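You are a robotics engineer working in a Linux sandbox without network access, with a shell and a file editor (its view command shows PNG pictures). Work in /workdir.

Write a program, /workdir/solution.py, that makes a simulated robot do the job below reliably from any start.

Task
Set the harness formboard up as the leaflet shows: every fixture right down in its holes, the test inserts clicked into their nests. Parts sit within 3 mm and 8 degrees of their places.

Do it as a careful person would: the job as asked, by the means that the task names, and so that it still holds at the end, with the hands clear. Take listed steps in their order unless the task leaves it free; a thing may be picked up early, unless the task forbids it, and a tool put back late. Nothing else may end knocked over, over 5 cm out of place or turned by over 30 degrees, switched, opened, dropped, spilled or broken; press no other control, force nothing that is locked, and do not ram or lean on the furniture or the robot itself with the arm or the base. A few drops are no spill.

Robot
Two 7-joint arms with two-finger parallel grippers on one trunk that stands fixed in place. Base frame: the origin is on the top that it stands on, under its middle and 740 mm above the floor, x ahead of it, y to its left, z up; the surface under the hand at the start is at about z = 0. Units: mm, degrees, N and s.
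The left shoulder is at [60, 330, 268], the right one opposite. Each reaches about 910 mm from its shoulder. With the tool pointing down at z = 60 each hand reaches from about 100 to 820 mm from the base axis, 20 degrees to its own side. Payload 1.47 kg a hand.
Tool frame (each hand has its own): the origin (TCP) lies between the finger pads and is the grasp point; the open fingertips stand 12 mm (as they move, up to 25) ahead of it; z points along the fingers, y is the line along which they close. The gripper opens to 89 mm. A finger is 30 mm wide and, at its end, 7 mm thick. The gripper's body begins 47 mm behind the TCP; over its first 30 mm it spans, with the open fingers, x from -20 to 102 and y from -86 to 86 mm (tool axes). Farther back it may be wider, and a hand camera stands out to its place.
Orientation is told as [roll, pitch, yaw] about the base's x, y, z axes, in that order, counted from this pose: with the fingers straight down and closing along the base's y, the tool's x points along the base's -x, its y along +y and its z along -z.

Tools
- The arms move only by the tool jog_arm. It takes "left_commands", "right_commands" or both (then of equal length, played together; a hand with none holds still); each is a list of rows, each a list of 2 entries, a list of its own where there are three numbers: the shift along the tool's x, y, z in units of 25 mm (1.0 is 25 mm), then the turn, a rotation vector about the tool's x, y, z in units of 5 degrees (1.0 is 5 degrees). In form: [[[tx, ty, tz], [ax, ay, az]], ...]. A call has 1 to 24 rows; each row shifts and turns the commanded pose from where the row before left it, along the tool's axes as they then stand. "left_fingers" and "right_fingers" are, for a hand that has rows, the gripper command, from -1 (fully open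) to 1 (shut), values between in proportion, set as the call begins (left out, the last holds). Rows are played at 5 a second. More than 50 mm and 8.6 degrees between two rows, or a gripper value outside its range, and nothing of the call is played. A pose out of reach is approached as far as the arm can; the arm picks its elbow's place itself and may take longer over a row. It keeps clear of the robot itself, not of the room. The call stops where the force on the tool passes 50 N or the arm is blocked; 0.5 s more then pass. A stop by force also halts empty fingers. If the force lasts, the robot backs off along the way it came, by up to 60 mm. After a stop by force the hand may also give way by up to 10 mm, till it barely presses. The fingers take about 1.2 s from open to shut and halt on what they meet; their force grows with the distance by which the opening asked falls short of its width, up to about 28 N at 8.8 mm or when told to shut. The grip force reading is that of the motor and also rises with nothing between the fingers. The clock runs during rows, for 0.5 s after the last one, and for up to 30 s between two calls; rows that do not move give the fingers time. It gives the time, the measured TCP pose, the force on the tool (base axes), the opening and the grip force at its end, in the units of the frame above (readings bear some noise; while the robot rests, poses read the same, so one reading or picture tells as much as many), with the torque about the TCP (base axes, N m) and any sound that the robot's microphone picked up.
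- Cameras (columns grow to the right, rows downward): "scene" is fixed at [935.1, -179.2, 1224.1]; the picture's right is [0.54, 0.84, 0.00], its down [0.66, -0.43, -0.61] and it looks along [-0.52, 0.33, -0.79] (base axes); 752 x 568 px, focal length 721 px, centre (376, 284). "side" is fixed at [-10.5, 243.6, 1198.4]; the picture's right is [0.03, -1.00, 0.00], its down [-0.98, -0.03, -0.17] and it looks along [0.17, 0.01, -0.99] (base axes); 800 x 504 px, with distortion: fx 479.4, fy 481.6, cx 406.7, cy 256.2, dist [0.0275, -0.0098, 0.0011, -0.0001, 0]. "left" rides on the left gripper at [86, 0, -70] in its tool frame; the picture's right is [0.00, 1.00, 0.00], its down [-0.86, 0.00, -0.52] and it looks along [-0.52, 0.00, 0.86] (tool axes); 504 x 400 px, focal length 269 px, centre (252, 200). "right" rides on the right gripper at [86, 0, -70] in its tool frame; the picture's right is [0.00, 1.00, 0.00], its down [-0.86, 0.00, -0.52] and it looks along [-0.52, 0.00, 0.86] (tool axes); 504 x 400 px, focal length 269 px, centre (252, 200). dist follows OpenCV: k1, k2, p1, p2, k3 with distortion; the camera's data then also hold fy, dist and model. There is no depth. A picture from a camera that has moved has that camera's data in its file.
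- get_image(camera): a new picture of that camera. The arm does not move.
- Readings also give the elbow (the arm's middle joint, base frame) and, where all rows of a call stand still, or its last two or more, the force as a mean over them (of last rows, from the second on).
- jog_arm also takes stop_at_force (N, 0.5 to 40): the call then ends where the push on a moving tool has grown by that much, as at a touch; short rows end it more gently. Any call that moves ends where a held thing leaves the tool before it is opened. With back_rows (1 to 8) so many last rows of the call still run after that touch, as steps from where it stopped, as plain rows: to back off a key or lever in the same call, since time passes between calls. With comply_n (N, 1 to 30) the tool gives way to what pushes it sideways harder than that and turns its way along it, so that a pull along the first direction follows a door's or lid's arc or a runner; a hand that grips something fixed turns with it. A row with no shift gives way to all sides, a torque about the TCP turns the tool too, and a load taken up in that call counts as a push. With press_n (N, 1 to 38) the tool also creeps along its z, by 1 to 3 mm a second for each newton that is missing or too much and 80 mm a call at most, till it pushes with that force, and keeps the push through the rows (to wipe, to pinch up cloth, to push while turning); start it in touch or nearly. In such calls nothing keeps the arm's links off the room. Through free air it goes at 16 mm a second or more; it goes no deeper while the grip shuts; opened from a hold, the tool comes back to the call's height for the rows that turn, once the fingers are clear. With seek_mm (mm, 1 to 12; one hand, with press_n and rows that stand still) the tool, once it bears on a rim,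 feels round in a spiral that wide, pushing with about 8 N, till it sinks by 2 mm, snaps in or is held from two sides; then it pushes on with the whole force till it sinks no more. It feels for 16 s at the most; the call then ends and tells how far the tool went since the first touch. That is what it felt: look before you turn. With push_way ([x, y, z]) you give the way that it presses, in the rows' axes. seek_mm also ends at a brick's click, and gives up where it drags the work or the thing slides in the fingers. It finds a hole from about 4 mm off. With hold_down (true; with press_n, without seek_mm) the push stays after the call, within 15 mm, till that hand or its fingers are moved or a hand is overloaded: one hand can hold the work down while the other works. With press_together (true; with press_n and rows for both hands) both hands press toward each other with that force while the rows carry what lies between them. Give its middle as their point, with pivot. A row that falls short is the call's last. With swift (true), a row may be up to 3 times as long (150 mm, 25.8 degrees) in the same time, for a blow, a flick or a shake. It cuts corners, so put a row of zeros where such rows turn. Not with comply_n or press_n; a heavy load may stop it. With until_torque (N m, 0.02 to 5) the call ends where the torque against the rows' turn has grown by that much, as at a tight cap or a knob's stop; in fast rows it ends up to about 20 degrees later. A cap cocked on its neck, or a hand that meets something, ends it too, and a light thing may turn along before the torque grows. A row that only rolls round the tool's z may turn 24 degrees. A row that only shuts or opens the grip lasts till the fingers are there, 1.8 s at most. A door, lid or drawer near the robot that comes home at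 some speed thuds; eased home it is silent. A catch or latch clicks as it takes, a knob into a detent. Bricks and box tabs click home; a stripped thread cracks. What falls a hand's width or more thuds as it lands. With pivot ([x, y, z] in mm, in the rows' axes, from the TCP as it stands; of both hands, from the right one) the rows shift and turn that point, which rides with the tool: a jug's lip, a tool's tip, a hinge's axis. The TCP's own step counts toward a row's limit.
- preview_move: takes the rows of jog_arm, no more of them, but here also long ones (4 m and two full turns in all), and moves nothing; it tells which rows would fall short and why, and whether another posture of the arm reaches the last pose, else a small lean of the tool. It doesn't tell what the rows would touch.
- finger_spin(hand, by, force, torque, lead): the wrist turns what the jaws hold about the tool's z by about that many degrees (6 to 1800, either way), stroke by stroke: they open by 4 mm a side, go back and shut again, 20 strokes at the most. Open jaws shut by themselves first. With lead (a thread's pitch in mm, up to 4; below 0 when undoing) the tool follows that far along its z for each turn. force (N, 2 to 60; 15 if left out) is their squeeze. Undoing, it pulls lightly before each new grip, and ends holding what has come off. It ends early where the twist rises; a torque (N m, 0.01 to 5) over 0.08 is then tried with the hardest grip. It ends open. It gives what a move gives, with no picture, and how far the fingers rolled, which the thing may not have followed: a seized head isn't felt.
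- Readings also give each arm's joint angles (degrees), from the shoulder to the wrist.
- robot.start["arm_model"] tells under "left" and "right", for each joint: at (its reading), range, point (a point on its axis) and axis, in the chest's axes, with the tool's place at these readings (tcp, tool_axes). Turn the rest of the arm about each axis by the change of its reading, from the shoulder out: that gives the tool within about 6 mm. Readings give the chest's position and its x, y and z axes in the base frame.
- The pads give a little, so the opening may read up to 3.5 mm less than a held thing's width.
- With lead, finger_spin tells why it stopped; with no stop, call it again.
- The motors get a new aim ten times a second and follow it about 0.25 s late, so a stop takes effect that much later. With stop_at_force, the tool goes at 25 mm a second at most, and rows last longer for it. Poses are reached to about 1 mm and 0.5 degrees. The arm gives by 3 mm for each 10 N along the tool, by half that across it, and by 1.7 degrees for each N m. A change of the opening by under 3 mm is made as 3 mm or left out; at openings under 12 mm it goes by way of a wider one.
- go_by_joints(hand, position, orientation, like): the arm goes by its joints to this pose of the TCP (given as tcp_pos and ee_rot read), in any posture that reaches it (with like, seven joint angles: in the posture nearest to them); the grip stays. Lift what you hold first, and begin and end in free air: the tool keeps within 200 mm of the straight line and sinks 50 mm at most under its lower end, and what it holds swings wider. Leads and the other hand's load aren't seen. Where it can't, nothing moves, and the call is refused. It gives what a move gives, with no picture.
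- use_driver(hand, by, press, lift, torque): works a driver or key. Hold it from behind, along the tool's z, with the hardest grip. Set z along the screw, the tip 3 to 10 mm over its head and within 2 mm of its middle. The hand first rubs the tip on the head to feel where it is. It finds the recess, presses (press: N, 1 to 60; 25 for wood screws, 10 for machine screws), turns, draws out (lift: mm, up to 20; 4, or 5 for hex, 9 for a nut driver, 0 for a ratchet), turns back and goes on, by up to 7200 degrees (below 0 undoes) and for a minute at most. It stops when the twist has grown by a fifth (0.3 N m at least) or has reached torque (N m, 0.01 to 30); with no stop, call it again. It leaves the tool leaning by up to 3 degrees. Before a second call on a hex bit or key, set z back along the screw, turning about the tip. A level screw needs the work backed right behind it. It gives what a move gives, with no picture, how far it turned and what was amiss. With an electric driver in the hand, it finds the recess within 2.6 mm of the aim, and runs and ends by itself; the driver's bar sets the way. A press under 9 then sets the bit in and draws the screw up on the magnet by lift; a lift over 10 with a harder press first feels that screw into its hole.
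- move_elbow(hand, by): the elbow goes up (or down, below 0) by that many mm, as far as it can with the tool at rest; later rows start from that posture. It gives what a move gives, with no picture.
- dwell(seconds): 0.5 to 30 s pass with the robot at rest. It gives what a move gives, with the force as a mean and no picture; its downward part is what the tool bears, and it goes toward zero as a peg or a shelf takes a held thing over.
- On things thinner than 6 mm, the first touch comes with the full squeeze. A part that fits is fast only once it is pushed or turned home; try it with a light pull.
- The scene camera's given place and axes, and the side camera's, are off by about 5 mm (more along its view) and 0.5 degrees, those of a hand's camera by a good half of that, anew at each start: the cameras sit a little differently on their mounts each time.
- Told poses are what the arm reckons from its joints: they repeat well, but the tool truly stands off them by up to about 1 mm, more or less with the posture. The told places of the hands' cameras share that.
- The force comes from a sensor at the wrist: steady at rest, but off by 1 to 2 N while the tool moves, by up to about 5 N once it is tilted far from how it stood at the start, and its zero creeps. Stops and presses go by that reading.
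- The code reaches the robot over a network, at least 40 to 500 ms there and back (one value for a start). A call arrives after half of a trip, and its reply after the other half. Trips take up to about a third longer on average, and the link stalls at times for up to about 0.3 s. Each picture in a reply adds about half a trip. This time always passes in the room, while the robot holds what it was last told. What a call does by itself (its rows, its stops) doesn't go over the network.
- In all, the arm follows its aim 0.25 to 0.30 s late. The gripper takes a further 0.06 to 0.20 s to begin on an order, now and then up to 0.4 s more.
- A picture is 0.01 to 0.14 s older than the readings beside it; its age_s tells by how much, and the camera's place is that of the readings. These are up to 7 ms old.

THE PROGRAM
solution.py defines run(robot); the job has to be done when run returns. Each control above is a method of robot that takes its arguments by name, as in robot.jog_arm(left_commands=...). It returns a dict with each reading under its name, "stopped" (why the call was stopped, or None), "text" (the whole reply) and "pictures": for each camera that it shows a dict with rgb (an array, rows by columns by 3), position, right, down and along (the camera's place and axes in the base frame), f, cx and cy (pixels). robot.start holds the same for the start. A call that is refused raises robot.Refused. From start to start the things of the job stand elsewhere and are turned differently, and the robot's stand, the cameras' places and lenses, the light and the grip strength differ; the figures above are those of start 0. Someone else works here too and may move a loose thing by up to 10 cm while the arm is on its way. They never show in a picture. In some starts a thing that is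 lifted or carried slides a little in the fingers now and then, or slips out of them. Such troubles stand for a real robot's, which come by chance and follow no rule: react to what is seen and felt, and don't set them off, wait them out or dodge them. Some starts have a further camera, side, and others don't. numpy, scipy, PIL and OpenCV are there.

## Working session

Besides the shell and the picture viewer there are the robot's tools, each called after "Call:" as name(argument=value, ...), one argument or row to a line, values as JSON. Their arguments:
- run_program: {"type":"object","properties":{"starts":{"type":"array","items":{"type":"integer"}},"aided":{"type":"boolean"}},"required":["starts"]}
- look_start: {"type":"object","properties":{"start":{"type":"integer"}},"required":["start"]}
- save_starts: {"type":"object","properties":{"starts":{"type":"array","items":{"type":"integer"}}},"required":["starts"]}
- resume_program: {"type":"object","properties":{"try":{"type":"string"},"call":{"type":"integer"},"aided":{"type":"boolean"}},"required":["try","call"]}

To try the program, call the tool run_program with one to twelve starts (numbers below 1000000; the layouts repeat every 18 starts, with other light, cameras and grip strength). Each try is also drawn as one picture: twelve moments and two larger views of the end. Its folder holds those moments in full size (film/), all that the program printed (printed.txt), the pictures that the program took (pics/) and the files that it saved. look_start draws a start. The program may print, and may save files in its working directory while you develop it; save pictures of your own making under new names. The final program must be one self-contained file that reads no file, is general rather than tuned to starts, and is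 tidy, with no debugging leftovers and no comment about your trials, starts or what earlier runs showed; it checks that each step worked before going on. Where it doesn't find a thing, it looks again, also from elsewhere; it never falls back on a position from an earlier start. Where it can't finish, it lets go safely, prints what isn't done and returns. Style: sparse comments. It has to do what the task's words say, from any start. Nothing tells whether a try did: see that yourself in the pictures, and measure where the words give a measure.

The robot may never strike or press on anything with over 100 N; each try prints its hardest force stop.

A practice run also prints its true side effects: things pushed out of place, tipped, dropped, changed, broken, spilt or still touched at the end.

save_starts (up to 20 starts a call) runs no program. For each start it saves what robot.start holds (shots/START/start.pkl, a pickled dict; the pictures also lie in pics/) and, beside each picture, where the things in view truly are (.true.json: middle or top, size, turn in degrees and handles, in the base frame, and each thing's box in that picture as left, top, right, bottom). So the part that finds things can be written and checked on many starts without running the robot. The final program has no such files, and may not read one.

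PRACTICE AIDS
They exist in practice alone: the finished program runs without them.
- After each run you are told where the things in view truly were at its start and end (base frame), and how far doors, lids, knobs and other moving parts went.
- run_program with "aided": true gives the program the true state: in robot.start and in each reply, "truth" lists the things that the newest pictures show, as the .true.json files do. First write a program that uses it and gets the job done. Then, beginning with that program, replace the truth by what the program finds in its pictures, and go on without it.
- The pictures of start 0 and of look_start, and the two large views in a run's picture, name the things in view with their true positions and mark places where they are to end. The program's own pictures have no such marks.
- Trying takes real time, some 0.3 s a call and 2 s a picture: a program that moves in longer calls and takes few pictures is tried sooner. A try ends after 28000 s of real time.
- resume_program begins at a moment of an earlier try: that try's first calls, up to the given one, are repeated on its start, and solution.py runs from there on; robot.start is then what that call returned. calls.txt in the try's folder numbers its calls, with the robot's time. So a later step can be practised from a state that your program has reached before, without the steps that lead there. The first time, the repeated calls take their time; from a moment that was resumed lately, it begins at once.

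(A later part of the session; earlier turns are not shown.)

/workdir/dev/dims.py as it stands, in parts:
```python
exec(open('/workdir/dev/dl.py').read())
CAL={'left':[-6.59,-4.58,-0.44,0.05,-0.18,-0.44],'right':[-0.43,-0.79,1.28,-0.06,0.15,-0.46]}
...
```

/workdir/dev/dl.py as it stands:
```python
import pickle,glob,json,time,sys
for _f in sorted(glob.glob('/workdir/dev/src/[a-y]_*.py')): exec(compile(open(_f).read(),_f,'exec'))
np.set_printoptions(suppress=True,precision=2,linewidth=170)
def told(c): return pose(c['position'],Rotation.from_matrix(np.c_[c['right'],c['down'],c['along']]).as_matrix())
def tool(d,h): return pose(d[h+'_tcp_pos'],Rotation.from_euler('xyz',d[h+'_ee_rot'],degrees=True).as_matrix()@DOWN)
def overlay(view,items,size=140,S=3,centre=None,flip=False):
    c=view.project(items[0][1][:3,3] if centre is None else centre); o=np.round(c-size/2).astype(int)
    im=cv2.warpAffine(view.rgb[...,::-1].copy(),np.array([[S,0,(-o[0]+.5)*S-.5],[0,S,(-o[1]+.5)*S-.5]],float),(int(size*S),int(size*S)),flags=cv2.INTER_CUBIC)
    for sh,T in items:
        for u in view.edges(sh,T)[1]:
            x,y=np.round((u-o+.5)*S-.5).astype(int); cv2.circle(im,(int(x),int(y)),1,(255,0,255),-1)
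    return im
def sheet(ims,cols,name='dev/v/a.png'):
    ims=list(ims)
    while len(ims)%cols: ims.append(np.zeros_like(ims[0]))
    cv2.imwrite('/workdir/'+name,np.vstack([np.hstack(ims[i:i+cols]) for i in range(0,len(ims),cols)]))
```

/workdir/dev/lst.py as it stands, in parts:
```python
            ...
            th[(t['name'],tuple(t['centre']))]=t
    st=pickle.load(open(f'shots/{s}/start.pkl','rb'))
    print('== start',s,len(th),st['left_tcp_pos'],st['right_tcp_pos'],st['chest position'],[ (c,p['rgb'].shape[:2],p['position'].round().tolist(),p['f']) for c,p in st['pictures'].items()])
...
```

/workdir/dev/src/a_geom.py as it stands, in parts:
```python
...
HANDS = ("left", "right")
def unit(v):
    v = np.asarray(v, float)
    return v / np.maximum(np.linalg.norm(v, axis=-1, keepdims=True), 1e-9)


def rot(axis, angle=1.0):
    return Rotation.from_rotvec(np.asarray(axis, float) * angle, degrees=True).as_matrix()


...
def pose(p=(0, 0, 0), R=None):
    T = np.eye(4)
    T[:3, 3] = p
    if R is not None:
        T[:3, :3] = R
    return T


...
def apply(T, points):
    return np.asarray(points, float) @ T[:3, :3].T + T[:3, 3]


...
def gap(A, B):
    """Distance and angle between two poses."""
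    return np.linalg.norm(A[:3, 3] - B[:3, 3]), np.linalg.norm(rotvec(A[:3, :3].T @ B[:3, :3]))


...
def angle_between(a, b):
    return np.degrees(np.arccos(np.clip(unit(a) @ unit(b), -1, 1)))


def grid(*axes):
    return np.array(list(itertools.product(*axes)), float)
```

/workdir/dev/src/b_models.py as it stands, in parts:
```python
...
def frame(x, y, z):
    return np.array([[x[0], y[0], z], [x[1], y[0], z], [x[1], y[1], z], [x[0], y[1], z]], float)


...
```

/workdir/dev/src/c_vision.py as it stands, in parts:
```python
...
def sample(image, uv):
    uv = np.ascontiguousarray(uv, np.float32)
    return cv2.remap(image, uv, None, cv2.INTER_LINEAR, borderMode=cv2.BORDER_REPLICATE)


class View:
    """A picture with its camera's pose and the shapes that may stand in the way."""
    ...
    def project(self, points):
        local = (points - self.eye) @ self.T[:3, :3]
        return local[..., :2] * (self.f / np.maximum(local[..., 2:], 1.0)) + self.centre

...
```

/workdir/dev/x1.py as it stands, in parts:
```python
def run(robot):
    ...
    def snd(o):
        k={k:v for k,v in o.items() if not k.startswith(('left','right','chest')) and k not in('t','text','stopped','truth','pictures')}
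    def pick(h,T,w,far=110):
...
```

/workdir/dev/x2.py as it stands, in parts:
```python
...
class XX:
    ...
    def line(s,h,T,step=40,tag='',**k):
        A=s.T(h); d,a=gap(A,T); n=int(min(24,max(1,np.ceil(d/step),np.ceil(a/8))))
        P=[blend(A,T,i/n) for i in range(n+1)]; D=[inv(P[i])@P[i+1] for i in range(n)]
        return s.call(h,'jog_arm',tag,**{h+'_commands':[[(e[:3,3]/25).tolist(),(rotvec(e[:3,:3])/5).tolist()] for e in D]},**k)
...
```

View /workdir/dev/v/a.png

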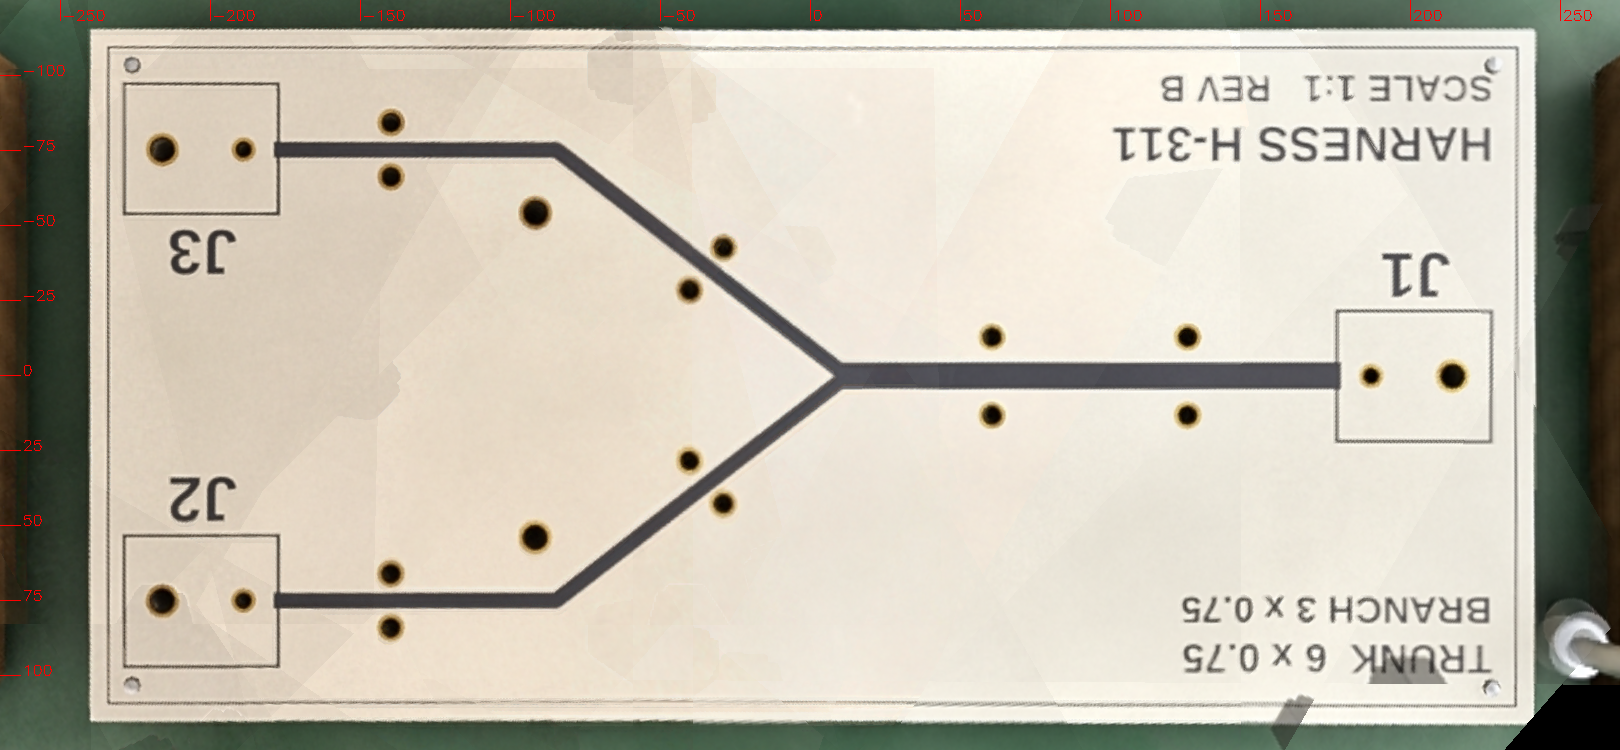

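```bash
cd /workdir; cat > /tmp/t.py <<'E'
exec(open('/workdir/dev/dl.py').read())
im=np.load('/tmp/rect.npy').astype(float); S=3
g=im[...,2]; 
H=[(0,186.5),(0,213.5),(13,125),(-13,125),(13,60),(-13,60),(42.6,-29.4),(-42.6,-29.4),(28.4,-40.6),(-28.4,-40.6),(54,-92),(-54,-92),(84,-140),(-84,-140),(66,-140),(-66,-140),(75,-189.5),(-75,-189.5),(75,-216.5),(-75,-216.5)]
M=[]
for x,y in H:
    i,j=int((x+125)*S),int((y+270)*S); w=im[i-20:i+21,j-20:j+21]; 
    out=[]
    for ch,lv in ((2,.45),(0,.8)):
        c=w[...,ch]; bg=np.median(np.r_[c[0],c[-1]]); m=c<lv*bg; l,n=ndimage.label(m); m=l==l[20,20]; cy,cx=ndimage.center_of_mass(m)
        out+=[(i-20+cy)/S-125,(j-20+cx)/S-270,2*np.sqrt(m.sum()/np.pi)/S]
    M.append(out)
M=np.array(M); H=np.array(H)
def f(p): return ((M[:,:2]-p[:2])@rot(Z,p[2])[:2,:2]*p[3]-H).ravel()
r=least_squares(f,[0,0,0,1]); print(r.x,r.x[3]); print(np.c_[H,f(r.x).reshape(-1,2),M[:,2],M[:,5]])
def edges(prof,o):
    d=np.abs(np.diff(ndimage.gaussian_filter1d(prof,1))); k=[i for i in range(1,len(d)-1) if d[i]>d[i-1] and d[i]>=d[i+1] and d[i]>4]
    return np.array([(i+.5+.5*(d[i-1]-d[i+1])/(d[i-1]-2*d[i]+d[i+1]))/S-o for i in k])
for y in (30,-120,-205,200): print('y',y,edges(g[:,int((y+270)*S)-8:int((y+270)*S)+8].mean(1),125))
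for x in (10,62,-62): print('x',x,edges(g[int((x+125)*S)-3:int((x+125)*S)+3].mean(0),270))
E
python3 /tmp/t.py
cat > /tmp/t2.py <<'E'
exec(open('/workdir/dev/dl.py').read())
ims=[]
for s,b in ((5,(275,-250)),(4,(275,-250)),(9,(325,-200)),(1,(325,100))):
    d=pickle.load(open(f'shots/{s}/start.pkl','rb')); c=d['pictures']['scene']; v=View(c,told(c))
    S=1.5; xs=np.arange(-170,170,1/S); ys=np.arange(-470,470,1/S)
    P=np.stack([*np.meshgrid(xs+b[0],ys+b[1],indexing='ij'),np.full((len(xs),len(ys)),16.)],-1)
    im=sample(v.rgb,v.project(P))[...,::-1].copy()
    for y in range(-450,451,50): cv2.line(im,(int((y+470)*S),0),(int((y+470)*S),20),(0,0,255),1); cv2.putText(im,str(y),(int((y+470)*S)+2,20),0,.4,(0,0,255),1)
    for x in range(-150,151,50): cv2.line(im,(0,int((x+170)*S)),(20,int((x+170)*S)),(0,0,255),1); cv2.putText(im,str(x),(22,int((x+170)*S)),0,.4,(0,0,255),1)
    ims.append(im)
sheet(ims[:3],1)
E
python3 /tmp/t2.py
```

```text
[ 0.08  0.45 -0.05  1.  ] 0.9991482711998845
[[   0.    186.5    -0.05   -0.23    5.1     8.13]
 [   0.    213.5    -0.02   -0.08    8.     11.09]
 [  13.    125.      0.09    0.2     6.04    9.21]
 [ -13.    125.      0.04    0.18    6.17    9.25]
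 [  13.     60.      0.1     0.03    6.17    9.11]
 [ -13.     60.      0.05    0.01    6.13    9.06]
 [  42.6   -29.4     0.02   -0.05    6.17    9.28]
 [ -42.6   -29.4     0.01    0.01    6.29    9.27]
 [  28.4   -40.6    -0.     -0.12    6.01    9.15]
 [ -28.4   -40.6    -0.11   -0.09    6.35    9.26]
 [  54.    -92.     -0.04   -0.1     8.21   11.28]
 [ -54.    -92.     -0.08   -0.06    8.55   11.38]
 [  84.   -140.      0.11   -0.1     5.94    8.56]
 [ -84.   -140.     -0.17   -0.16    5.94    8.46]
 [  66.   -140.      0.12   -0.12    6.09    8.72]
 [ -66.   -140.     -0.1    -0.23    6.15    8.9 ]
 [  75.   -189.5     0.13    0.28    5.39    8.33]
 [ -75.   -189.5    -0.12    0.2     5.28    8.29]
 [  75.   -216.5     0.16    0.27    8.4    11.3 ]
 [ -75.   -216.5    -0.12    0.16    8.25   11.25]]
y 30 [-115.18 -109.68 -108.41   -4.27    2.86    4.39  108.42  109.57  115.35]
y -120 [-115.5  -109.88 -108.77  -77.65  -72.65   72.43   77.57  108.42  109.57  115.19]
y -205 [-115.43 -109.85 -108.85  -97.79  -96.71  -54.48  -53.34  -48.14  -46.06  -44.46  -41.91  -39.81  -37.48  -34.15   34.06   36.07   38.99   40.24   44.81   46.02   48.33
   52.84   53.95   96.5    97.66  108.68  109.83  115.41]
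y 200 [-121.96 -121.05 -119.37 -118.92 -118.05 -115.53 -109.85 -108.73  -99.91  -98.37  -91.49  -82.68  -78.33  -76.72  -73.13  -71.53  -40.61  -38.68  -29.53  -27.55  -22.1
  -20.91   21.37   22.56   73.98   82.44   90.36   93.55   99.2   102.83  109.53  110.7   116.35]
x 10 [-265.09 -240.16 -234.57 -233.53   -4.13    3.29    3.71   58.92   62.64  122.31  123.84  126.57  127.74  174.8   176.15  226.18  227.42  234.46  235.51  241.87]
x 62 [-268.73 -264.77 -240.45 -234.65 -233.52 -229.36 -228.2  -177.97 -176.8  -142.34 -140.85 -137.66  -72.21  -63.18  234.51  235.68  241.33]
x -62 [-261.37 -240.31 -234.73 -233.49 -229.3  -228.08 -177.95 -176.75 -142.71 -141.72 -137.55  -72.23  -63.69  234.78  235.97  241.8 ]
```

View /workdir/dev/v/a.png

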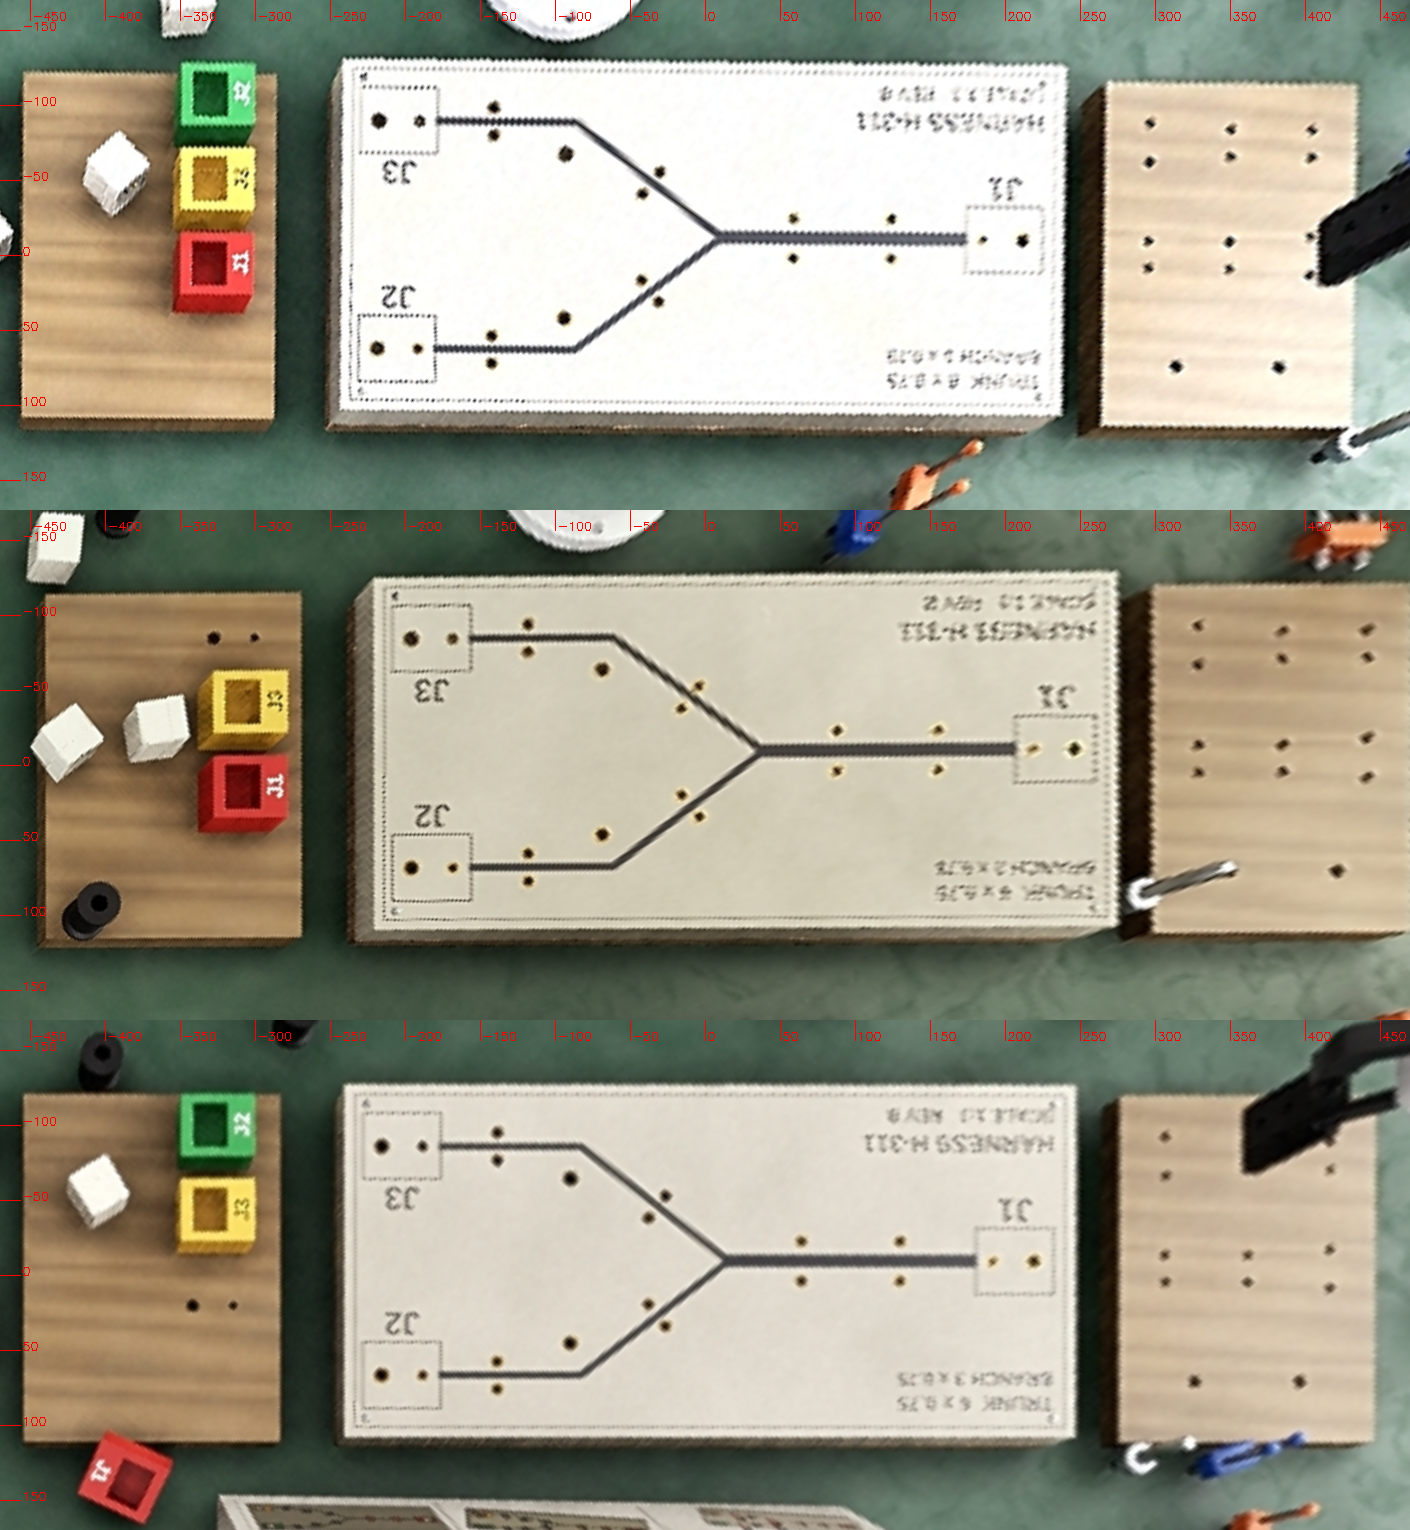

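```bash
cd /workdir; cat > /tmp/t.py <<'E'
exec(open('/workdir/dev/dl.py').read())
ims=[]
for s in (5,17):
    d=pickle.load(open(f'shots/{s}/start.pkl','rb')); c=d['pictures']['scene']; v=View(c,told(c))
    L={5:pose([580,-292,0],rot(Z,-1)),17:pose([591,28,0],rot(Z,-4))}[s]
    u=v.project(apply(L,[0,0,100])); o=np.round(u-[200,170]).astype(int); S=2.2
    im=cv2.warpAffine(v.rgb[...,::-1].copy(),np.array([[S,0,-o[0]*S],[0,S,-o[1]*S]],float),(880,750),flags=cv2.INTER_CUBIC)
    for z in (0,265):
        p=((v.project(apply(L,frame((-96.5,96.5),(-210,210),z)))-o)*S).astype(np.int32); cv2.polylines(im,[p],True,(255,0,255),1)
    for k in range(0,880,100): cv2.putText(im,str(round(k/S+o[0])),(k,12),0,.4,(0,255,255),1)
    for k in range(0,750,100): cv2.putText(im,str(round(k/S+o[1])),(0,k),0,.4,(0,255,255),1)
    ims.append(im); print(o)
sheet(ims,2)
E
python3 /tmp/t.py
```

```text
[374 198]
[ 52 209]
```

View /workdir/dev/v/a.png

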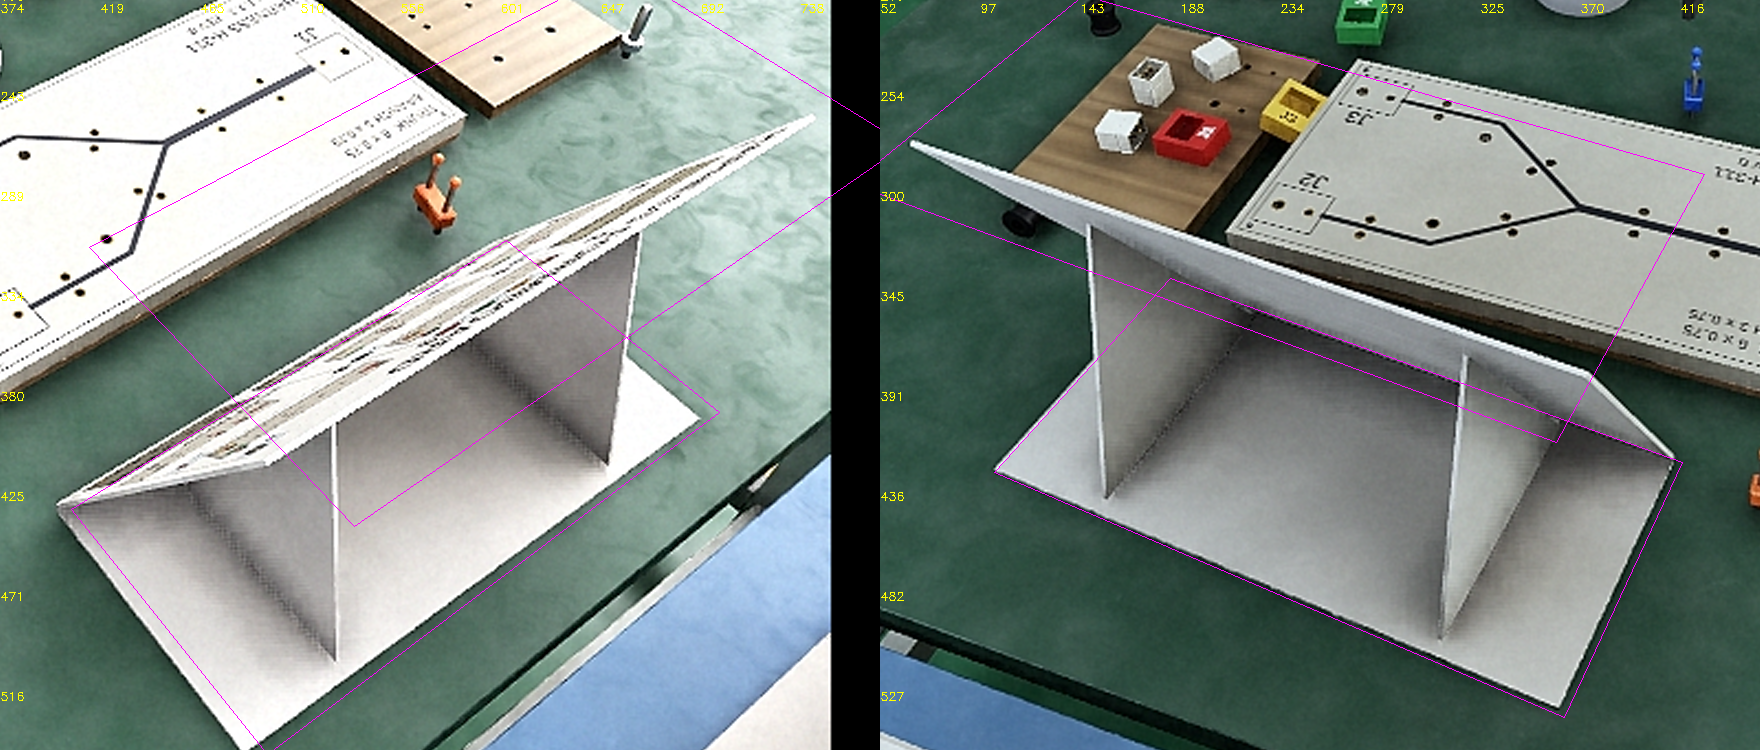

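```bash
cd /workdir; cat > /tmp/t.py <<'E'
exec(open('/workdir/dev/dl.py').read())
V={s:(lambda c:View(c,told(c)))(pickle.load(open(f'shots/{s}/start.pkl','rb'))['pictures']['scene']) for s in (5,17)}
def f(p):
    xt,gx,gy,tx,tz=p[:5]; out=[]
    for s,o,q,px,pts in ((17,(52,209),p[5:8],[(32,143),(708,372),(114,469),(679,707),(793,457),(226,497),(562,638),(209,226),(584,355)],[(xt,-210,265),(xt,210,265),(96.5,-210,2),(96.5,210,2),(-96.5,210,3),(gx,-gy,2),(gx,gy,2),(tx,-gy,tz),(tx,gy,tz)]),
        (5,(374,198),p[8:],[(267,463),(815,117),(699,418),(58,505),(336,660),(609,464)],[(xt,-210,265),(xt,210,265),(96.5,210,2),(-96.5,-210,3),(gx,-gy,2),(gx,gy,2)])):
        out.append((V[s].project(apply(pose([q[0],q[1],0],rot(Z,q[2])),pts))-(np.array(px)/2.2+o)).ravel())
    return np.concatenate(out)
r=least_squares(f,[45,90,126,20,200,591,28,-4,580,-292,-1]); print(r.x,r.fun)
E
python3 /tmp/t.py
```

```text
[  56.78   84.27  124.53   26.64  202.07  588.58   25.29   -3.93  574.64 -304.13   -1.36] [-4.19 -2.76  0.22  0.21 -0.68 -0.75  1.24  1.37  3.24 -0.76  0.66 -0.2  -0.22 -0.36 -0.15 -0.59  0.38  0.61 -2.34  0.45  2.56 -4.02  2.56 -0.85 -3.13  1.73  0.96  0.44
  0.12 -0.59]
```

```bash
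cd /workdir; cat > dev/src/b_models.py <<'E'


# ---------------------------------------------------------------- shapes

def block(x, y, z, chamfer=0.0):
    """Corners of a box from its (low, high) ranges; a single number is a half size."""
    box = np.array([(-s, s) if np.isscalar(s) else s for s in (x, y, z)], float)
    inner = box + [chamfer, -chamfer]
    return np.unique(np.vstack([grid(*np.where(np.eye(3)[k, :, None], box, inner)) for k in range(3)]), axis=0)


def ring(r, z, x=0.0, y=0.0, sides=16):
    a = np.arange(sides) * 2 * np.pi / sides
    return np.c_[x + r * np.cos(a), y + r * np.sin(a), np.full(sides, z)]


def lathe(profile, x=0.0, y=0.0, sides=16):
    return np.vstack([ring(r, z, x, y, sides) for r, z in profile])


def prism(outline, y):
    return np.array([(x, side, z) for x, z in outline for side in y], float)


def frame(x, y, z):
    return np.array([[x[0], y[0], z], [x[1], y[0], z], [x[1], y[1], z], [x[0], y[1], z]], float)


def stripe(a, b, width, z):
    side = unit([a[1] - b[1], b[0] - a[0]]) * width / 2
    return [np.c_[np.array([a, b]) + s * side, [z, z]] for s in (1, -1)]


def sphere_points(n):
    z, a = 1 - (2 * np.arange(n) + 1) / n, np.arange(n) * np.pi * (3 - 5 ** 0.5)
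    return np.c_[np.sqrt(1 - z * z) * np.cos(a), np.sqrt(1 - z * z) * np.sin(a), z]


DIRECTIONS = sphere_points(300)


class Shape:
    """Convex pieces (the first `painted` bear the colour) and drawn marks, sampled for matching with pictures."""

    def __init__(self, pieces, marks=(), painted=None, spacing=1.5, detail=64):
        self.pieces, self.painted, self.detail = pieces, pieces[:painted], detail
        planes, self.starts, edges, self.solids = [], [], [], []
        for vertices in pieces:
            hull = ConvexHull(vertices)
            _, first, face = np.unique(hull.equations.round(4) + 0.0, axis=0, return_index=True, return_inverse=True)
            self.starts.append(len(planes))
            face = face.ravel() + len(planes)
            planes += list(hull.equations[first])
            for i, neighbours in enumerate(hull.neighbors):
                for k, j in enumerate(neighbours):
                    if face[i] < face[j]:
                        a, b = vertices[np.delete(hull.simplices[i], k)]
                        bend = angle_between(planes[face[i]][:3], planes[face[j]][:3])
                        edges.append((a, b, face[i], face[j], 0.4 * (bend > 70) + 0.15 * (bend > 40)))
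            low, high = vertices.min(0), vertices.max(0)
            middle, half = (low + high) / 2, (high - low) / 2
            turned = np.hypot(*(vertices - middle)[:, :2].T).max() < 1.02 * half[0]
            self.solids.append((middle, half, turned))
        self.planes = np.array(planes)
        for line in marks:
            face = int(np.abs(np.c_[line, np.ones(len(line))] @ self.planes.T).max(0).argmin())
            pairs = zip(line, np.roll(line, -1, 0)) if len(line) > 2 else [line]
            edges += [(a, b, face, face, 1.0) for a, b in pairs]
        samples = []
        for a, b, f, g, crease in edges:
            length = np.linalg.norm(b - a)
            n = max(1, round(length / spacing))
            samples += [[*(a + (b - a) * (i + 0.5) / n), *unit(b - a), f, g, crease, length / n / spacing]
                        for i in range(n)]
        samples = np.array(samples)
        self.points, self.tangents, self.faces = samples[:, :3], samples[:, 3:6], samples[:, 6:8].astype(int)
        self.creases, self.lengths = samples[:, 8], samples[:, 9]
        self.vertices = np.vstack(pieces)
        self.radius = np.linalg.norm(self.vertices, axis=1).max()
        self.sketches = {}

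    def hides(self, points, eye, shrink=0.15):
        """Which of the points (own frame) this shape hides from the eye."""
        near = points @ self.planes[:, :3].T + self.planes[:, 3] + shrink
        far = self.planes[:, :3] @ eye + self.planes[:, 3] + shrink
        t = near / np.where(near == far, 1e-9, near - far)
        enter = np.where(near > 0, np.where(far > 0, 9, t), 0)
        leave = np.where((near <= 0) & (far > 0), t, 1)
        return (np.maximum.reduceat(enter, self.starts, 1) < np.minimum.reduceat(leave, self.starts, 1)).any(1)

    def outline(self, eye):
        """Indices and weights of the edge samples that the eye (own frame) sees."""
        front = (self.planes[:, :3] @ eye + self.planes[:, 3] > 0)[self.faces].sum(1)
        weight = np.where(front == 1, 1.0, (front == 2) * self.creases) * self.lengths
        index = np.flatnonzero(weight)
        index = index[~self.hides(self.points[index], eye)]
        return index, weight[index]

    def sketch(self, direction):
        """A fixed number of evenly spread edge samples as seen from one of DIRECTIONS."""
        if direction not in self.sketches:
            index, weight = self.outline(DIRECTIONS[direction] * 7 * self.radius)
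            share = np.cumsum(weight) / weight.sum()
            self.sketches[direction] = index[np.searchsorted(share, (np.arange(self.detail) + 0.5) / self.detail)]
        return self.sketches[direction]

    def distance(self, points):
        """Distance from points (own frame) to the boxes and cylinders round the pieces."""
        best = np.full(len(points), np.inf)
        for middle, half, turned in self.solids:
            d = np.abs(points - middle)
            d = np.c_[np.hypot(d[:, 0], d[:, 1]), d[:, 2]] - half[1:] if turned else d - half
            best = np.minimum(best, np.sqrt((np.maximum(d, 0) ** 2).sum(1)) + np.minimum(d.max(1), 0))
        return best


class Stand(Shape):
    """A shape of slanted pieces, whose distance goes by its faces."""

    def distance(self, points):
        return np.maximum.reduceat(points @ self.planes[:, :3].T + self.planes[:, 3], self.starts, 1).min(1)


def fork_shape(span):
    base = block(8, span + 6, (-19.5, -5.5), 1.45)
    caps = [lathe([(2.7, 23.7), (4, 25.6), (4, 29.5), (2.1, 31.5)], 0, y, 12) for y in (-span, span)]
    prongs = [lathe([(2.5, -6), (2.5, 24)], 0, y, 12) for y in (-span, span)]
    pins = [lathe([(2.2, -31.5), (2.9, -30.3), (2.9, -19)], 0, y, 12) for y in (-span, span)]
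    return Shape([base, *caps, *prongs, *pins], painted=3)


NEST = Shape([block(24, 20, (-4, 16)), lathe([(3.2, -16), (3.9, -14.8), (3.9, -3)], 13.5, 0, 12),
              lathe([(1.8, -16), (2.4, -14.8), (2.4, -3)], -13.5, 0, 12)],
             [frame((-6.5, 16.5), (-14.5, 14.5), 16)], painted=1)
INSERT = Shape([block(11, 14, 15, 0.6)], [frame((-9.4, 9.4), (-12.5, 12.5), 15)])
POST = Shape([lathe([(9.5, -17), (9.5, -8), (8.5, -7)], sides=20), lathe([(5, -8), (5, 26.5), (3, 29)]),
              lathe([(3.2, -29), (3.9, -27.8), (3.9, -16)], sides=12)], painted=2)
SLEEVE = Shape([lathe([(13.4, s * 13), (13.4, s * 11), (11.2, s * 9.5)], sides=24) for s in (-1, 1)]
               + [lathe([(11.2, -12), (11.2, 12)], sides=24)], [ring(5.3, 13), ring(5.3, -13)])
WIDE_FORK, NARROW_FORK = fork_shape(13), fork_shape(9)

BOARD_TOP, RACK_TOP = 28.0, 16.0
PINS = {NEST: [(13.5, 0, 8.3), (-13.5, 0, 5.3)], POST: [(0, 0, 8.3)],
        WIDE_FORK: [(0, 13, 6.2), (0, -13, 6.2)], NARROW_FORK: [(0, 9, 6.2), (0, -9, 6.2)]}
# The leaflet's plan in the board's frame, in its order: part, place, turn.
PLAN = [("red nest", (0, 200, 32), 90), ("green nest", (75, -203, 32), -90), ("yellow nest", (-75, -203, 32), -90),
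        ("insert", (0, 205, 52), 90), ("insert", (75, -208, 52), -90), ("insert", (-75, -208, 52), -90),
        ("post", (54, -92, 45), 0), ("post", (-54, -92, 45), 0),
        ("sleeve", (54, -92, 51), 0), ("sleeve", (-54, -92, 51), 0),
        ("orange fork", (0, 125, 47.5), 90), ("orange fork", (0, 60, 47.5), 90),
        ("blue fork", (35.5, -35, 47.5), -51.7), ("blue fork", (-35.5, -35, 47.5), 51.7),
        ("blue fork", (75, -140, 47.5), 90), ("blue fork", (-75, -140, 47.5), 90)]
SHAPES = {"red nest": NEST, "green nest": NEST, "yellow nest": NEST, "insert": INSERT, "post": POST,
          "sleeve": SLEEVE, "orange fork": WIDE_FORK, "blue fork": NARROW_FORK}


def board_shape():
    marks = stripe((0, 14), (0, 176), 8.6, BOARD_TOP)
    for x in (-75, 75):
        marks += stripe((0.08 * x, 2.4), (x, -85), 5, BOARD_TOP) + stripe((x, -86), (x, -178), 5, BOARD_TOP)
    for name, place, turn in PLAN:
        for x, y, bore in PINS.get(SHAPES[name], ()):
            marks.append(ring(bore / 2, BOARD_TOP, *(place + rot(Z, turn) @ [x, y, 0])[:2], 10))
    return Shape([block(115.2, 240.4, (20, BOARD_TOP)), block(115, 240, (0, 20))], marks, spacing=3, detail=240)


BOARD = board_shape()
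RACK = Shape([block(115, 85, (0, RACK_TOP))], spacing=4, detail=100)
LEAFLET = Stand([prism([(-96.5, 2), (-93, 0), (58, 263), (54.5, 265)], (-210, 210)), block(96.5, 210, (0, 2))]
                + [prism([(-90, 2), (85, 2), (22, 200)], (y - 2, y + 2)) for y in (-125, 125)], spacing=6, detail=200)
COLUMN = Shape([lathe([(63, 0), (63, 12)]), lathe([(50, 0), (50, 230)]), block((-100, -40), 25, (0, 45))], spacing=50)
MAST = Shape([lathe([(48, 0), (48, 60)]), lathe([(42, 60), (42, 125)]), lathe([(20, 125), (20, 1200)])], spacing=50)
FINGER = Shape([block(15, (0, 7), (-42, 0)), block(9, (0, 14), (-42, -11)), block(9, (0, 22), (-60, -36))], spacing=50)
E
cat > dev/src/d_kin.py <<'E'


# ---------------------------------------------------------------- the arms' build

# Spheres (link, x, y, z, radius) round the right arm as it points straight up, from its shoulder.
LINKS = np.array([
    (0, 0, 0, -50, 52), (0, 0, 0, 0, 55), (0, 0, 70, 0, 58), (1, 0, 75, 55, 52), (1, 0, 65, 105, 52),
    (1, 0, 0, 110, 52), (1, 0, 0, 165, 50), (1, 0, 0, 220, 50), (2, 25, 0, 270, 52), (2, 53, 15, 293, 52),
    (3, 53, -60, 293, 52), (3, 20, -65, 350, 50), (3, -15, -50, 400, 52), (3, -25, 0, 410, 48), (3, -25, 0, 465, 48),
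    (4, -25, -35, 515, 42), (4, -25, -68, 570, 36), (4, -25, -62, 636, 40),
    (5, -25, 5, 636, 48), (5, -95, 0, 640, 48), (5, -101, 0, 700, 48), (5, -101, 0, 750, 44)], float)
UPPER_ARM, WRIST = slice(0, 7), slice(15, None)
PALM = np.array([(0, -28, -72, 25), (0, 0, -72, 25), (0, 28, -72, 25), (0, -22, -102, 34), (0, 22, -102, 34),
                 (0, -14, -135, 40), (0, 14, -135, 40), (-42, 0, -104, 25),
                 (92, 0, -87, 22), (68, 0, -103, 18), (50, 0, -115, 18)], float)
PAD = np.vstack([grid((-15, -7.5, 0, 7.5, 15), (0, 7), [0], [0]),
                 grid((-11.5, -4, 4, 11.5), [3.5], (-5, -12, -20, -29, -38), [3.5]),
                 grid((-4, 4), [8.5], (-15, -24, -33), [5]), [(0, 11, -46, 12)]])
FULL_OPENING = 88.8


def tip_reach(opening):
    """How far the fingertips stand ahead of the TCP."""
    return np.sqrt(55 ** 2 - (opening / 2 - 8.93) ** 2) - 30


def finger_spheres(opening):
    one = PAD + [0, opening / 2, tip_reach(opening), 0]
    elbow = np.array([0, 43 + 0.39 * opening, -47 - 0.27 * opening, 11])
    one = np.vstack([one, (one[-1] + elbow) / 2, elbow])
    return np.vstack([one, one * [1, -1, 1, 1]])


def finger_shapes(T, opening):
    return [(FINGER, T @ pose(R=rot(Z, turn)) @ pose([0, opening / 2, tip_reach(opening)])) for turn in (0, 180)]


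def carry(T, spheres):
    """Spheres (x, y, z, radius) taken along by each of the poses."""
    centres = spheres[:, :3] @ T[:, :3, :3].transpose(0, 2, 1) + T[:, None, :3, 3]
    return np.concatenate([centres, np.broadcast_to(spheres[:, 3:], (*centres.shape[:2], 1))], 2)


def sphere_gap(a, b):
    d = np.linalg.norm(a[..., :, None, :3] - b[..., None, :, :3], axis=-1)
    return (d - a[..., :, None, 3] - b[..., None, :, 3]).min((-1, -2))


class Kinematics:
    """Batched forward and inverse kinematics from the robot's own arm model."""

    def __init__(self, model, chest):
        self.low, self.high = np.array(model["range"], float).T
        tool = Rotation.from_matrix(np.array(model["tool_axes"]).T).as_matrix()
        self.tool = chest @ pose(model["tcp"], tool)
        self.points, self.axes = apply(chest, model["point"]), unit(np.array(model["axis"]) @ chest[:3, :3].T)
        self.tool, self.points, self.axes = (a[0] for a in self.forward(-np.array(model["at"], float))[:3])
        self.shoulder = self.points[0]
        self.sense, self.side = np.sign(self.axes[0, 2]), np.sign(self.shoulder[1])

    def forward(self, q):
        """Tool poses, joint points, joint axes and the links' motions for rows of joint angles."""
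        a = np.radians(np.atleast_2d(q))
        links = np.tile(np.eye(4), (len(a), 7, 1, 1))
        R, p, points, axes = links[:, 0, :3, :3].copy(), np.zeros((len(a), 3)), [], []
        for j, (point, axis) in enumerate(zip(self.points, self.axes)):
            points.append(R @ point + p)
            axes.append(R @ axis)
            K = np.array([[0, -axis[2], axis[1]], [axis[2], 0, -axis[0]], [-axis[1], axis[0], 0]])
            R = R @ (np.eye(3) + np.sin(a[:, j, None, None]) * K + (1 - np.cos(a[:, j, None, None])) * (K @ K))
            p = points[-1] - R @ point
            links[:, j, :3, :3], links[:, j, :3, 3] = R, p
        return links[:, 6] @ self.tool, np.stack(points, 1), np.stack(axes, 1), links

    def spheres(self, q):
        """Tool poses and the spheres round the links."""
        T, _, _, links = self.forward(q)
        links, rest = links[:, LINKS[:, 0].astype(int)], self.shoulder + LINKS[:, 1:4] * [1, -self.side, 1]
        centres = np.einsum("nkij,kj->nki", links[..., :3, :3], rest) + links[..., :3, 3]
        return T, np.concatenate([centres, np.broadcast_to(LINKS[:, 4:], (len(T), len(LINKS), 1))], 2)

    def solve(self, targets, q, rounds=36, margin=7):
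        """Joint angles near the seeds q, and whether they reach the targets."""
        q = np.array(q, float)
        rest, low, high = q.copy(), self.low + margin, self.high - margin
        for i in range(rounds + 1):
            T, points, axes, _ = self.forward(q)
            shift = targets[:, :3, 3] - T[:, :3, 3]
            turn = Rotation.from_matrix(targets[:, :3, :3] @ T[:, :3, :3].transpose(0, 2, 1)).as_rotvec()
            if i == rounds:
                return q, (np.linalg.norm(shift, axis=1) < 1.5) & (np.linalg.norm(turn, axis=1) < 0.01)
            J = np.concatenate([np.cross(axes, T[:, None, :3, 3] - points) / 300, axes], 2).transpose(0, 2, 1)
            error = np.c_[shift / 300, turn]
            pull = np.radians(rest - q) * [0, 0, 0.4, 0, 0, 0, 0] * (i < rounds - 8)
            free = np.ones_like(q)
            for _ in range(2):
                Jf = J * free[:, None]
                want = error - np.einsum("nij,nj->ni", Jf, pull)
                gain = np.linalg.solve(Jf @ Jf.transpose(0, 2, 1) + 2e-3 * np.eye(6), want[..., None])[..., 0]
                step = np.degrees(np.einsum("nij,ni->nj", Jf, gain) + pull * free)
                free = free * ~(((q <= low) & (step < 0)) | ((q >= high) & (step > 0)))
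            step *= np.minimum(1, 20 / np.maximum(np.abs(step).max(1, keepdims=True), 1e-9))
            q = np.clip(q + step, low, high)

    def postures(self, targets):
        """An elbow-up posture for each target pose, and whether it reaches."""
        wrist = targets[:, :3, 3] - 250 * targets[:, :3, 2] - self.shoulder
        reach = np.hypot(wrist[:, 0], wrist[:, 1])
        q = np.zeros((len(targets), 7))
        q[:, 0] = self.sense * np.degrees(np.arctan2(wrist[:, 1], wrist[:, 0]))
        for j, values in ((1, (-55, -25, 5, 50)), (3, (165, 145, 115, 45)), (5, (70, 62, 60, 85))):
            q[:, j] = np.interp(reach, (150, 300, 480, 700), values)
        T, _, axes, _ = self.forward(q)
        x, want = T[:, :3, 0], targets[:, :3, 0]
        q[:, 6] = np.degrees(np.arctan2(np.sum(np.cross(x, want) * axes[:, 6], 1), np.sum(x * want, 1)))
        q, ok = self.solve(targets, np.clip(q, self.low + 8, self.high - 8))
        again = ~ok & (np.abs(q[:, 6]) > 160)
        if again.any():
            q[again], ok[again] = self.solve(targets[again], q[again] * [1, 1, 1, 1, 1, 1, -1])
        return q, ok & (q[:, 1] > -80) & (np.abs(q[:, 2]) < 60) & (np.abs(q[:, 4]) < 130)
E
cat > /tmp/t.py <<'E'
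t0=__import__('time').time()
exec(open('/workdir/dev/dl.py').read()); print('load',time.time()-t0)
ims=[]
for s in (5,1,4):
    d=pickle.load(open(f'shots/{s}/start.pkl','rb')); c=d['pictures']['scene']; v=View(c,told(c))
    ch=pose(d['chest position'],np.array(d['chest axes']).T); im=cv2.resize(v.rgb[...,::-1],None,fx=1.2,fy=1.2,interpolation=cv2.INTER_CUBIC)
    for h in HANDS:
        K=Kinematics(d['arm_model'][h],ch); T,sp=K.spheres(d[h+'_joint angles']); print(gap(T[0],tool(d,h)),K.shoulder)
        for b in np.vstack([sp[0],carry(T,np.vstack([PALM,finger_spheres(88.8)]))[0]]):
            u=v.project(b[:3])*1.2; cv2.circle(im,(int(u[0]),int(u[1])),int(1.2*b[3]*v.f/np.linalg.norm(b[:3]-v.eye)),(255,0,255),1)
        for sh,T in ((COLUMN,pose(K.shoulder*[1,1,0])),(MAST,pose())):
            for pc in sh.pieces: cv2.polylines(im,[cv2.convexHull((v.project(apply(T,pc))*1.2).astype(np.int32))],True,(0,255,255),1)
    ims.append(im)
sheet(ims[:2],2)
E
python3 /tmp/t.py
```

```text
load 0.5311248302459717
(np.float64(0.30178844986061626), np.float64(0.04331502824330003)) [ 60.1 330.2 268. ]
(np.float64(0.3577726314970962), np.float64(0.016469829799542354)) [  60.1 -329.8  268. ]
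(np.float64(0.521009461703658), np.float64(0.07776842646014735)) [ 60.  330.  268.1]
(np.float64(0.34737936737919706), np.float64(0.055591003700004166)) [  60.  -330.   268.1]
(np.float64(0.7272853185355115), np.float64(0.04492665135606049)) [ 59.77 330.02 268.1 ]
(np.float64(0.7343201025307936), np.float64(0.021085129303619967)) [  60.03 -329.98  268.1 ]
```

View /workdir/dev/v/a.png

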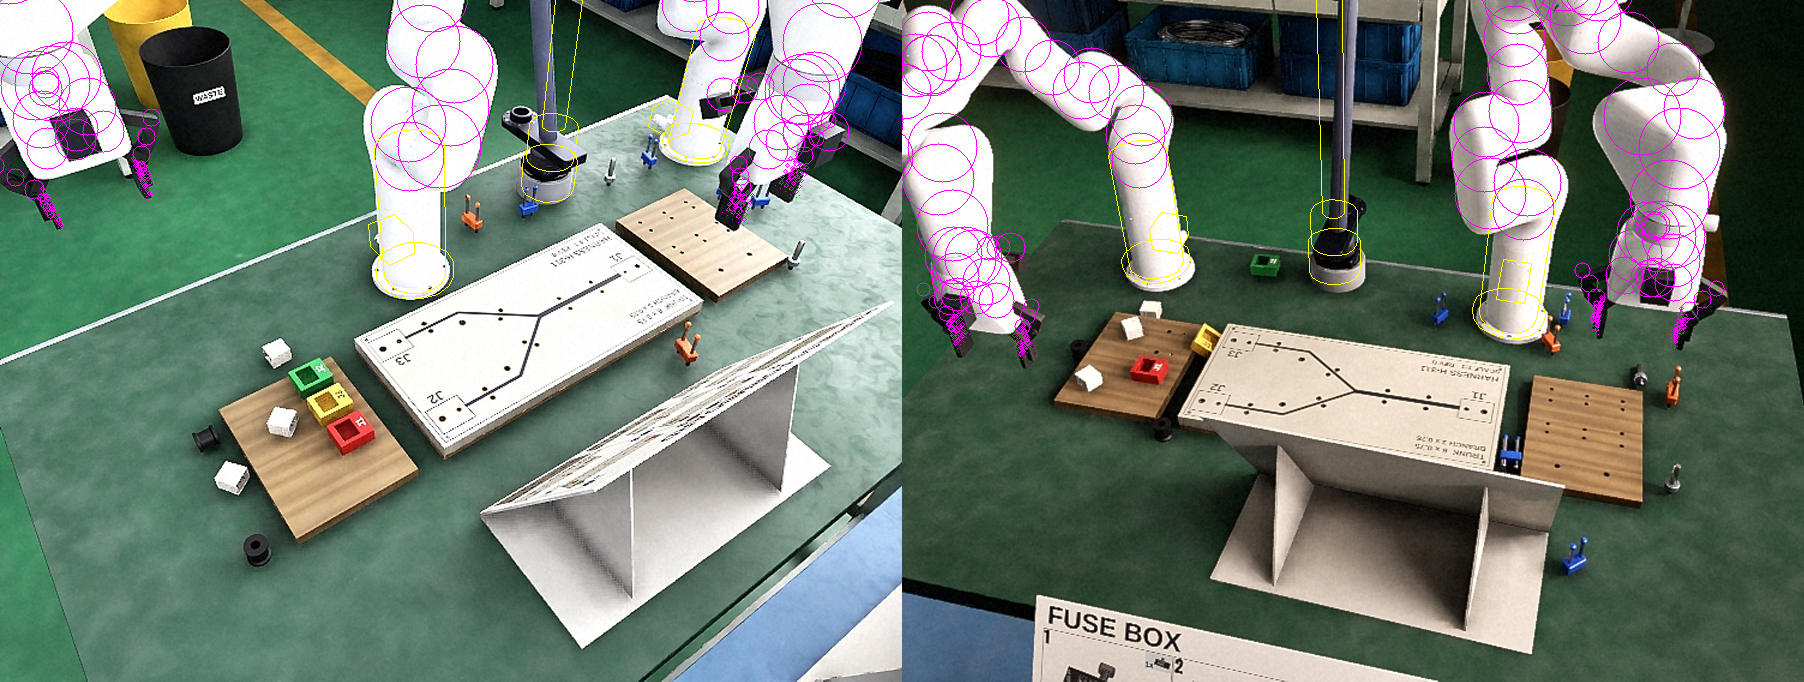

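```bash
cd /workdir; cat > /tmp/t.py <<'E'
exec(open('/workdir/dev/dl.py').read())
ims=[];N=[]
for s,px in ((5,[(540,0),(548,115)]),(1,[(443,0),(436,205)])):
    c=pickle.load(open(f'shots/{s}/start.pkl','rb'))['pictures']['scene']; v=View(c,told(c))
    r=[v.T[:3,:3]@np.r_[(np.array(p)/1.2-v.centre)/v.f,1] for p in px]; n=unit(np.cross(*r)); N.append(np.r_[n,n@v.eye])
N=np.array(N)
for z in (125,300,500): print(z,np.linalg.solve(N[:,:2],N[:,3]-N[:,2]*z))
for s in (0,1,2,8,12,15):
    d=pickle.load(open(f'shots/{s}/start.pkl','rb')); c=d['pictures']['scene']; v=View(c,told(c))
    ch=pose(d['chest position'],np.array(d['chest axes']).T); im=cv2.resize(v.rgb[...,::-1],None,fx=.8,fy=.8,interpolation=cv2.INTER_AREA)
    for h in HANDS:
        K=Kinematics(d['arm_model'][h],ch); T,sp=K.spheres(d[h+'_joint angles'])
        for k,b in enumerate(np.vstack([sp[0],carry(T,PALM)[0]])):
            u=v.project(b[:3])*.8; cv2.circle(im,(int(u[0]),int(u[1])),int(.8*b[3]*v.f/((b[:3]-v.eye)@v.T[:3,2])),(255,0,255) if k<15 or k>21 else (0,0,255) if k<18 else (255,0,0),1)
    ims.append(im)
sheet(ims,3)
E
python3 /tmp/t.py
```

```text
125 [-18.25   2.9 ]
300 [-59.94   0.16]
500 [-107.57   -2.98]
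```

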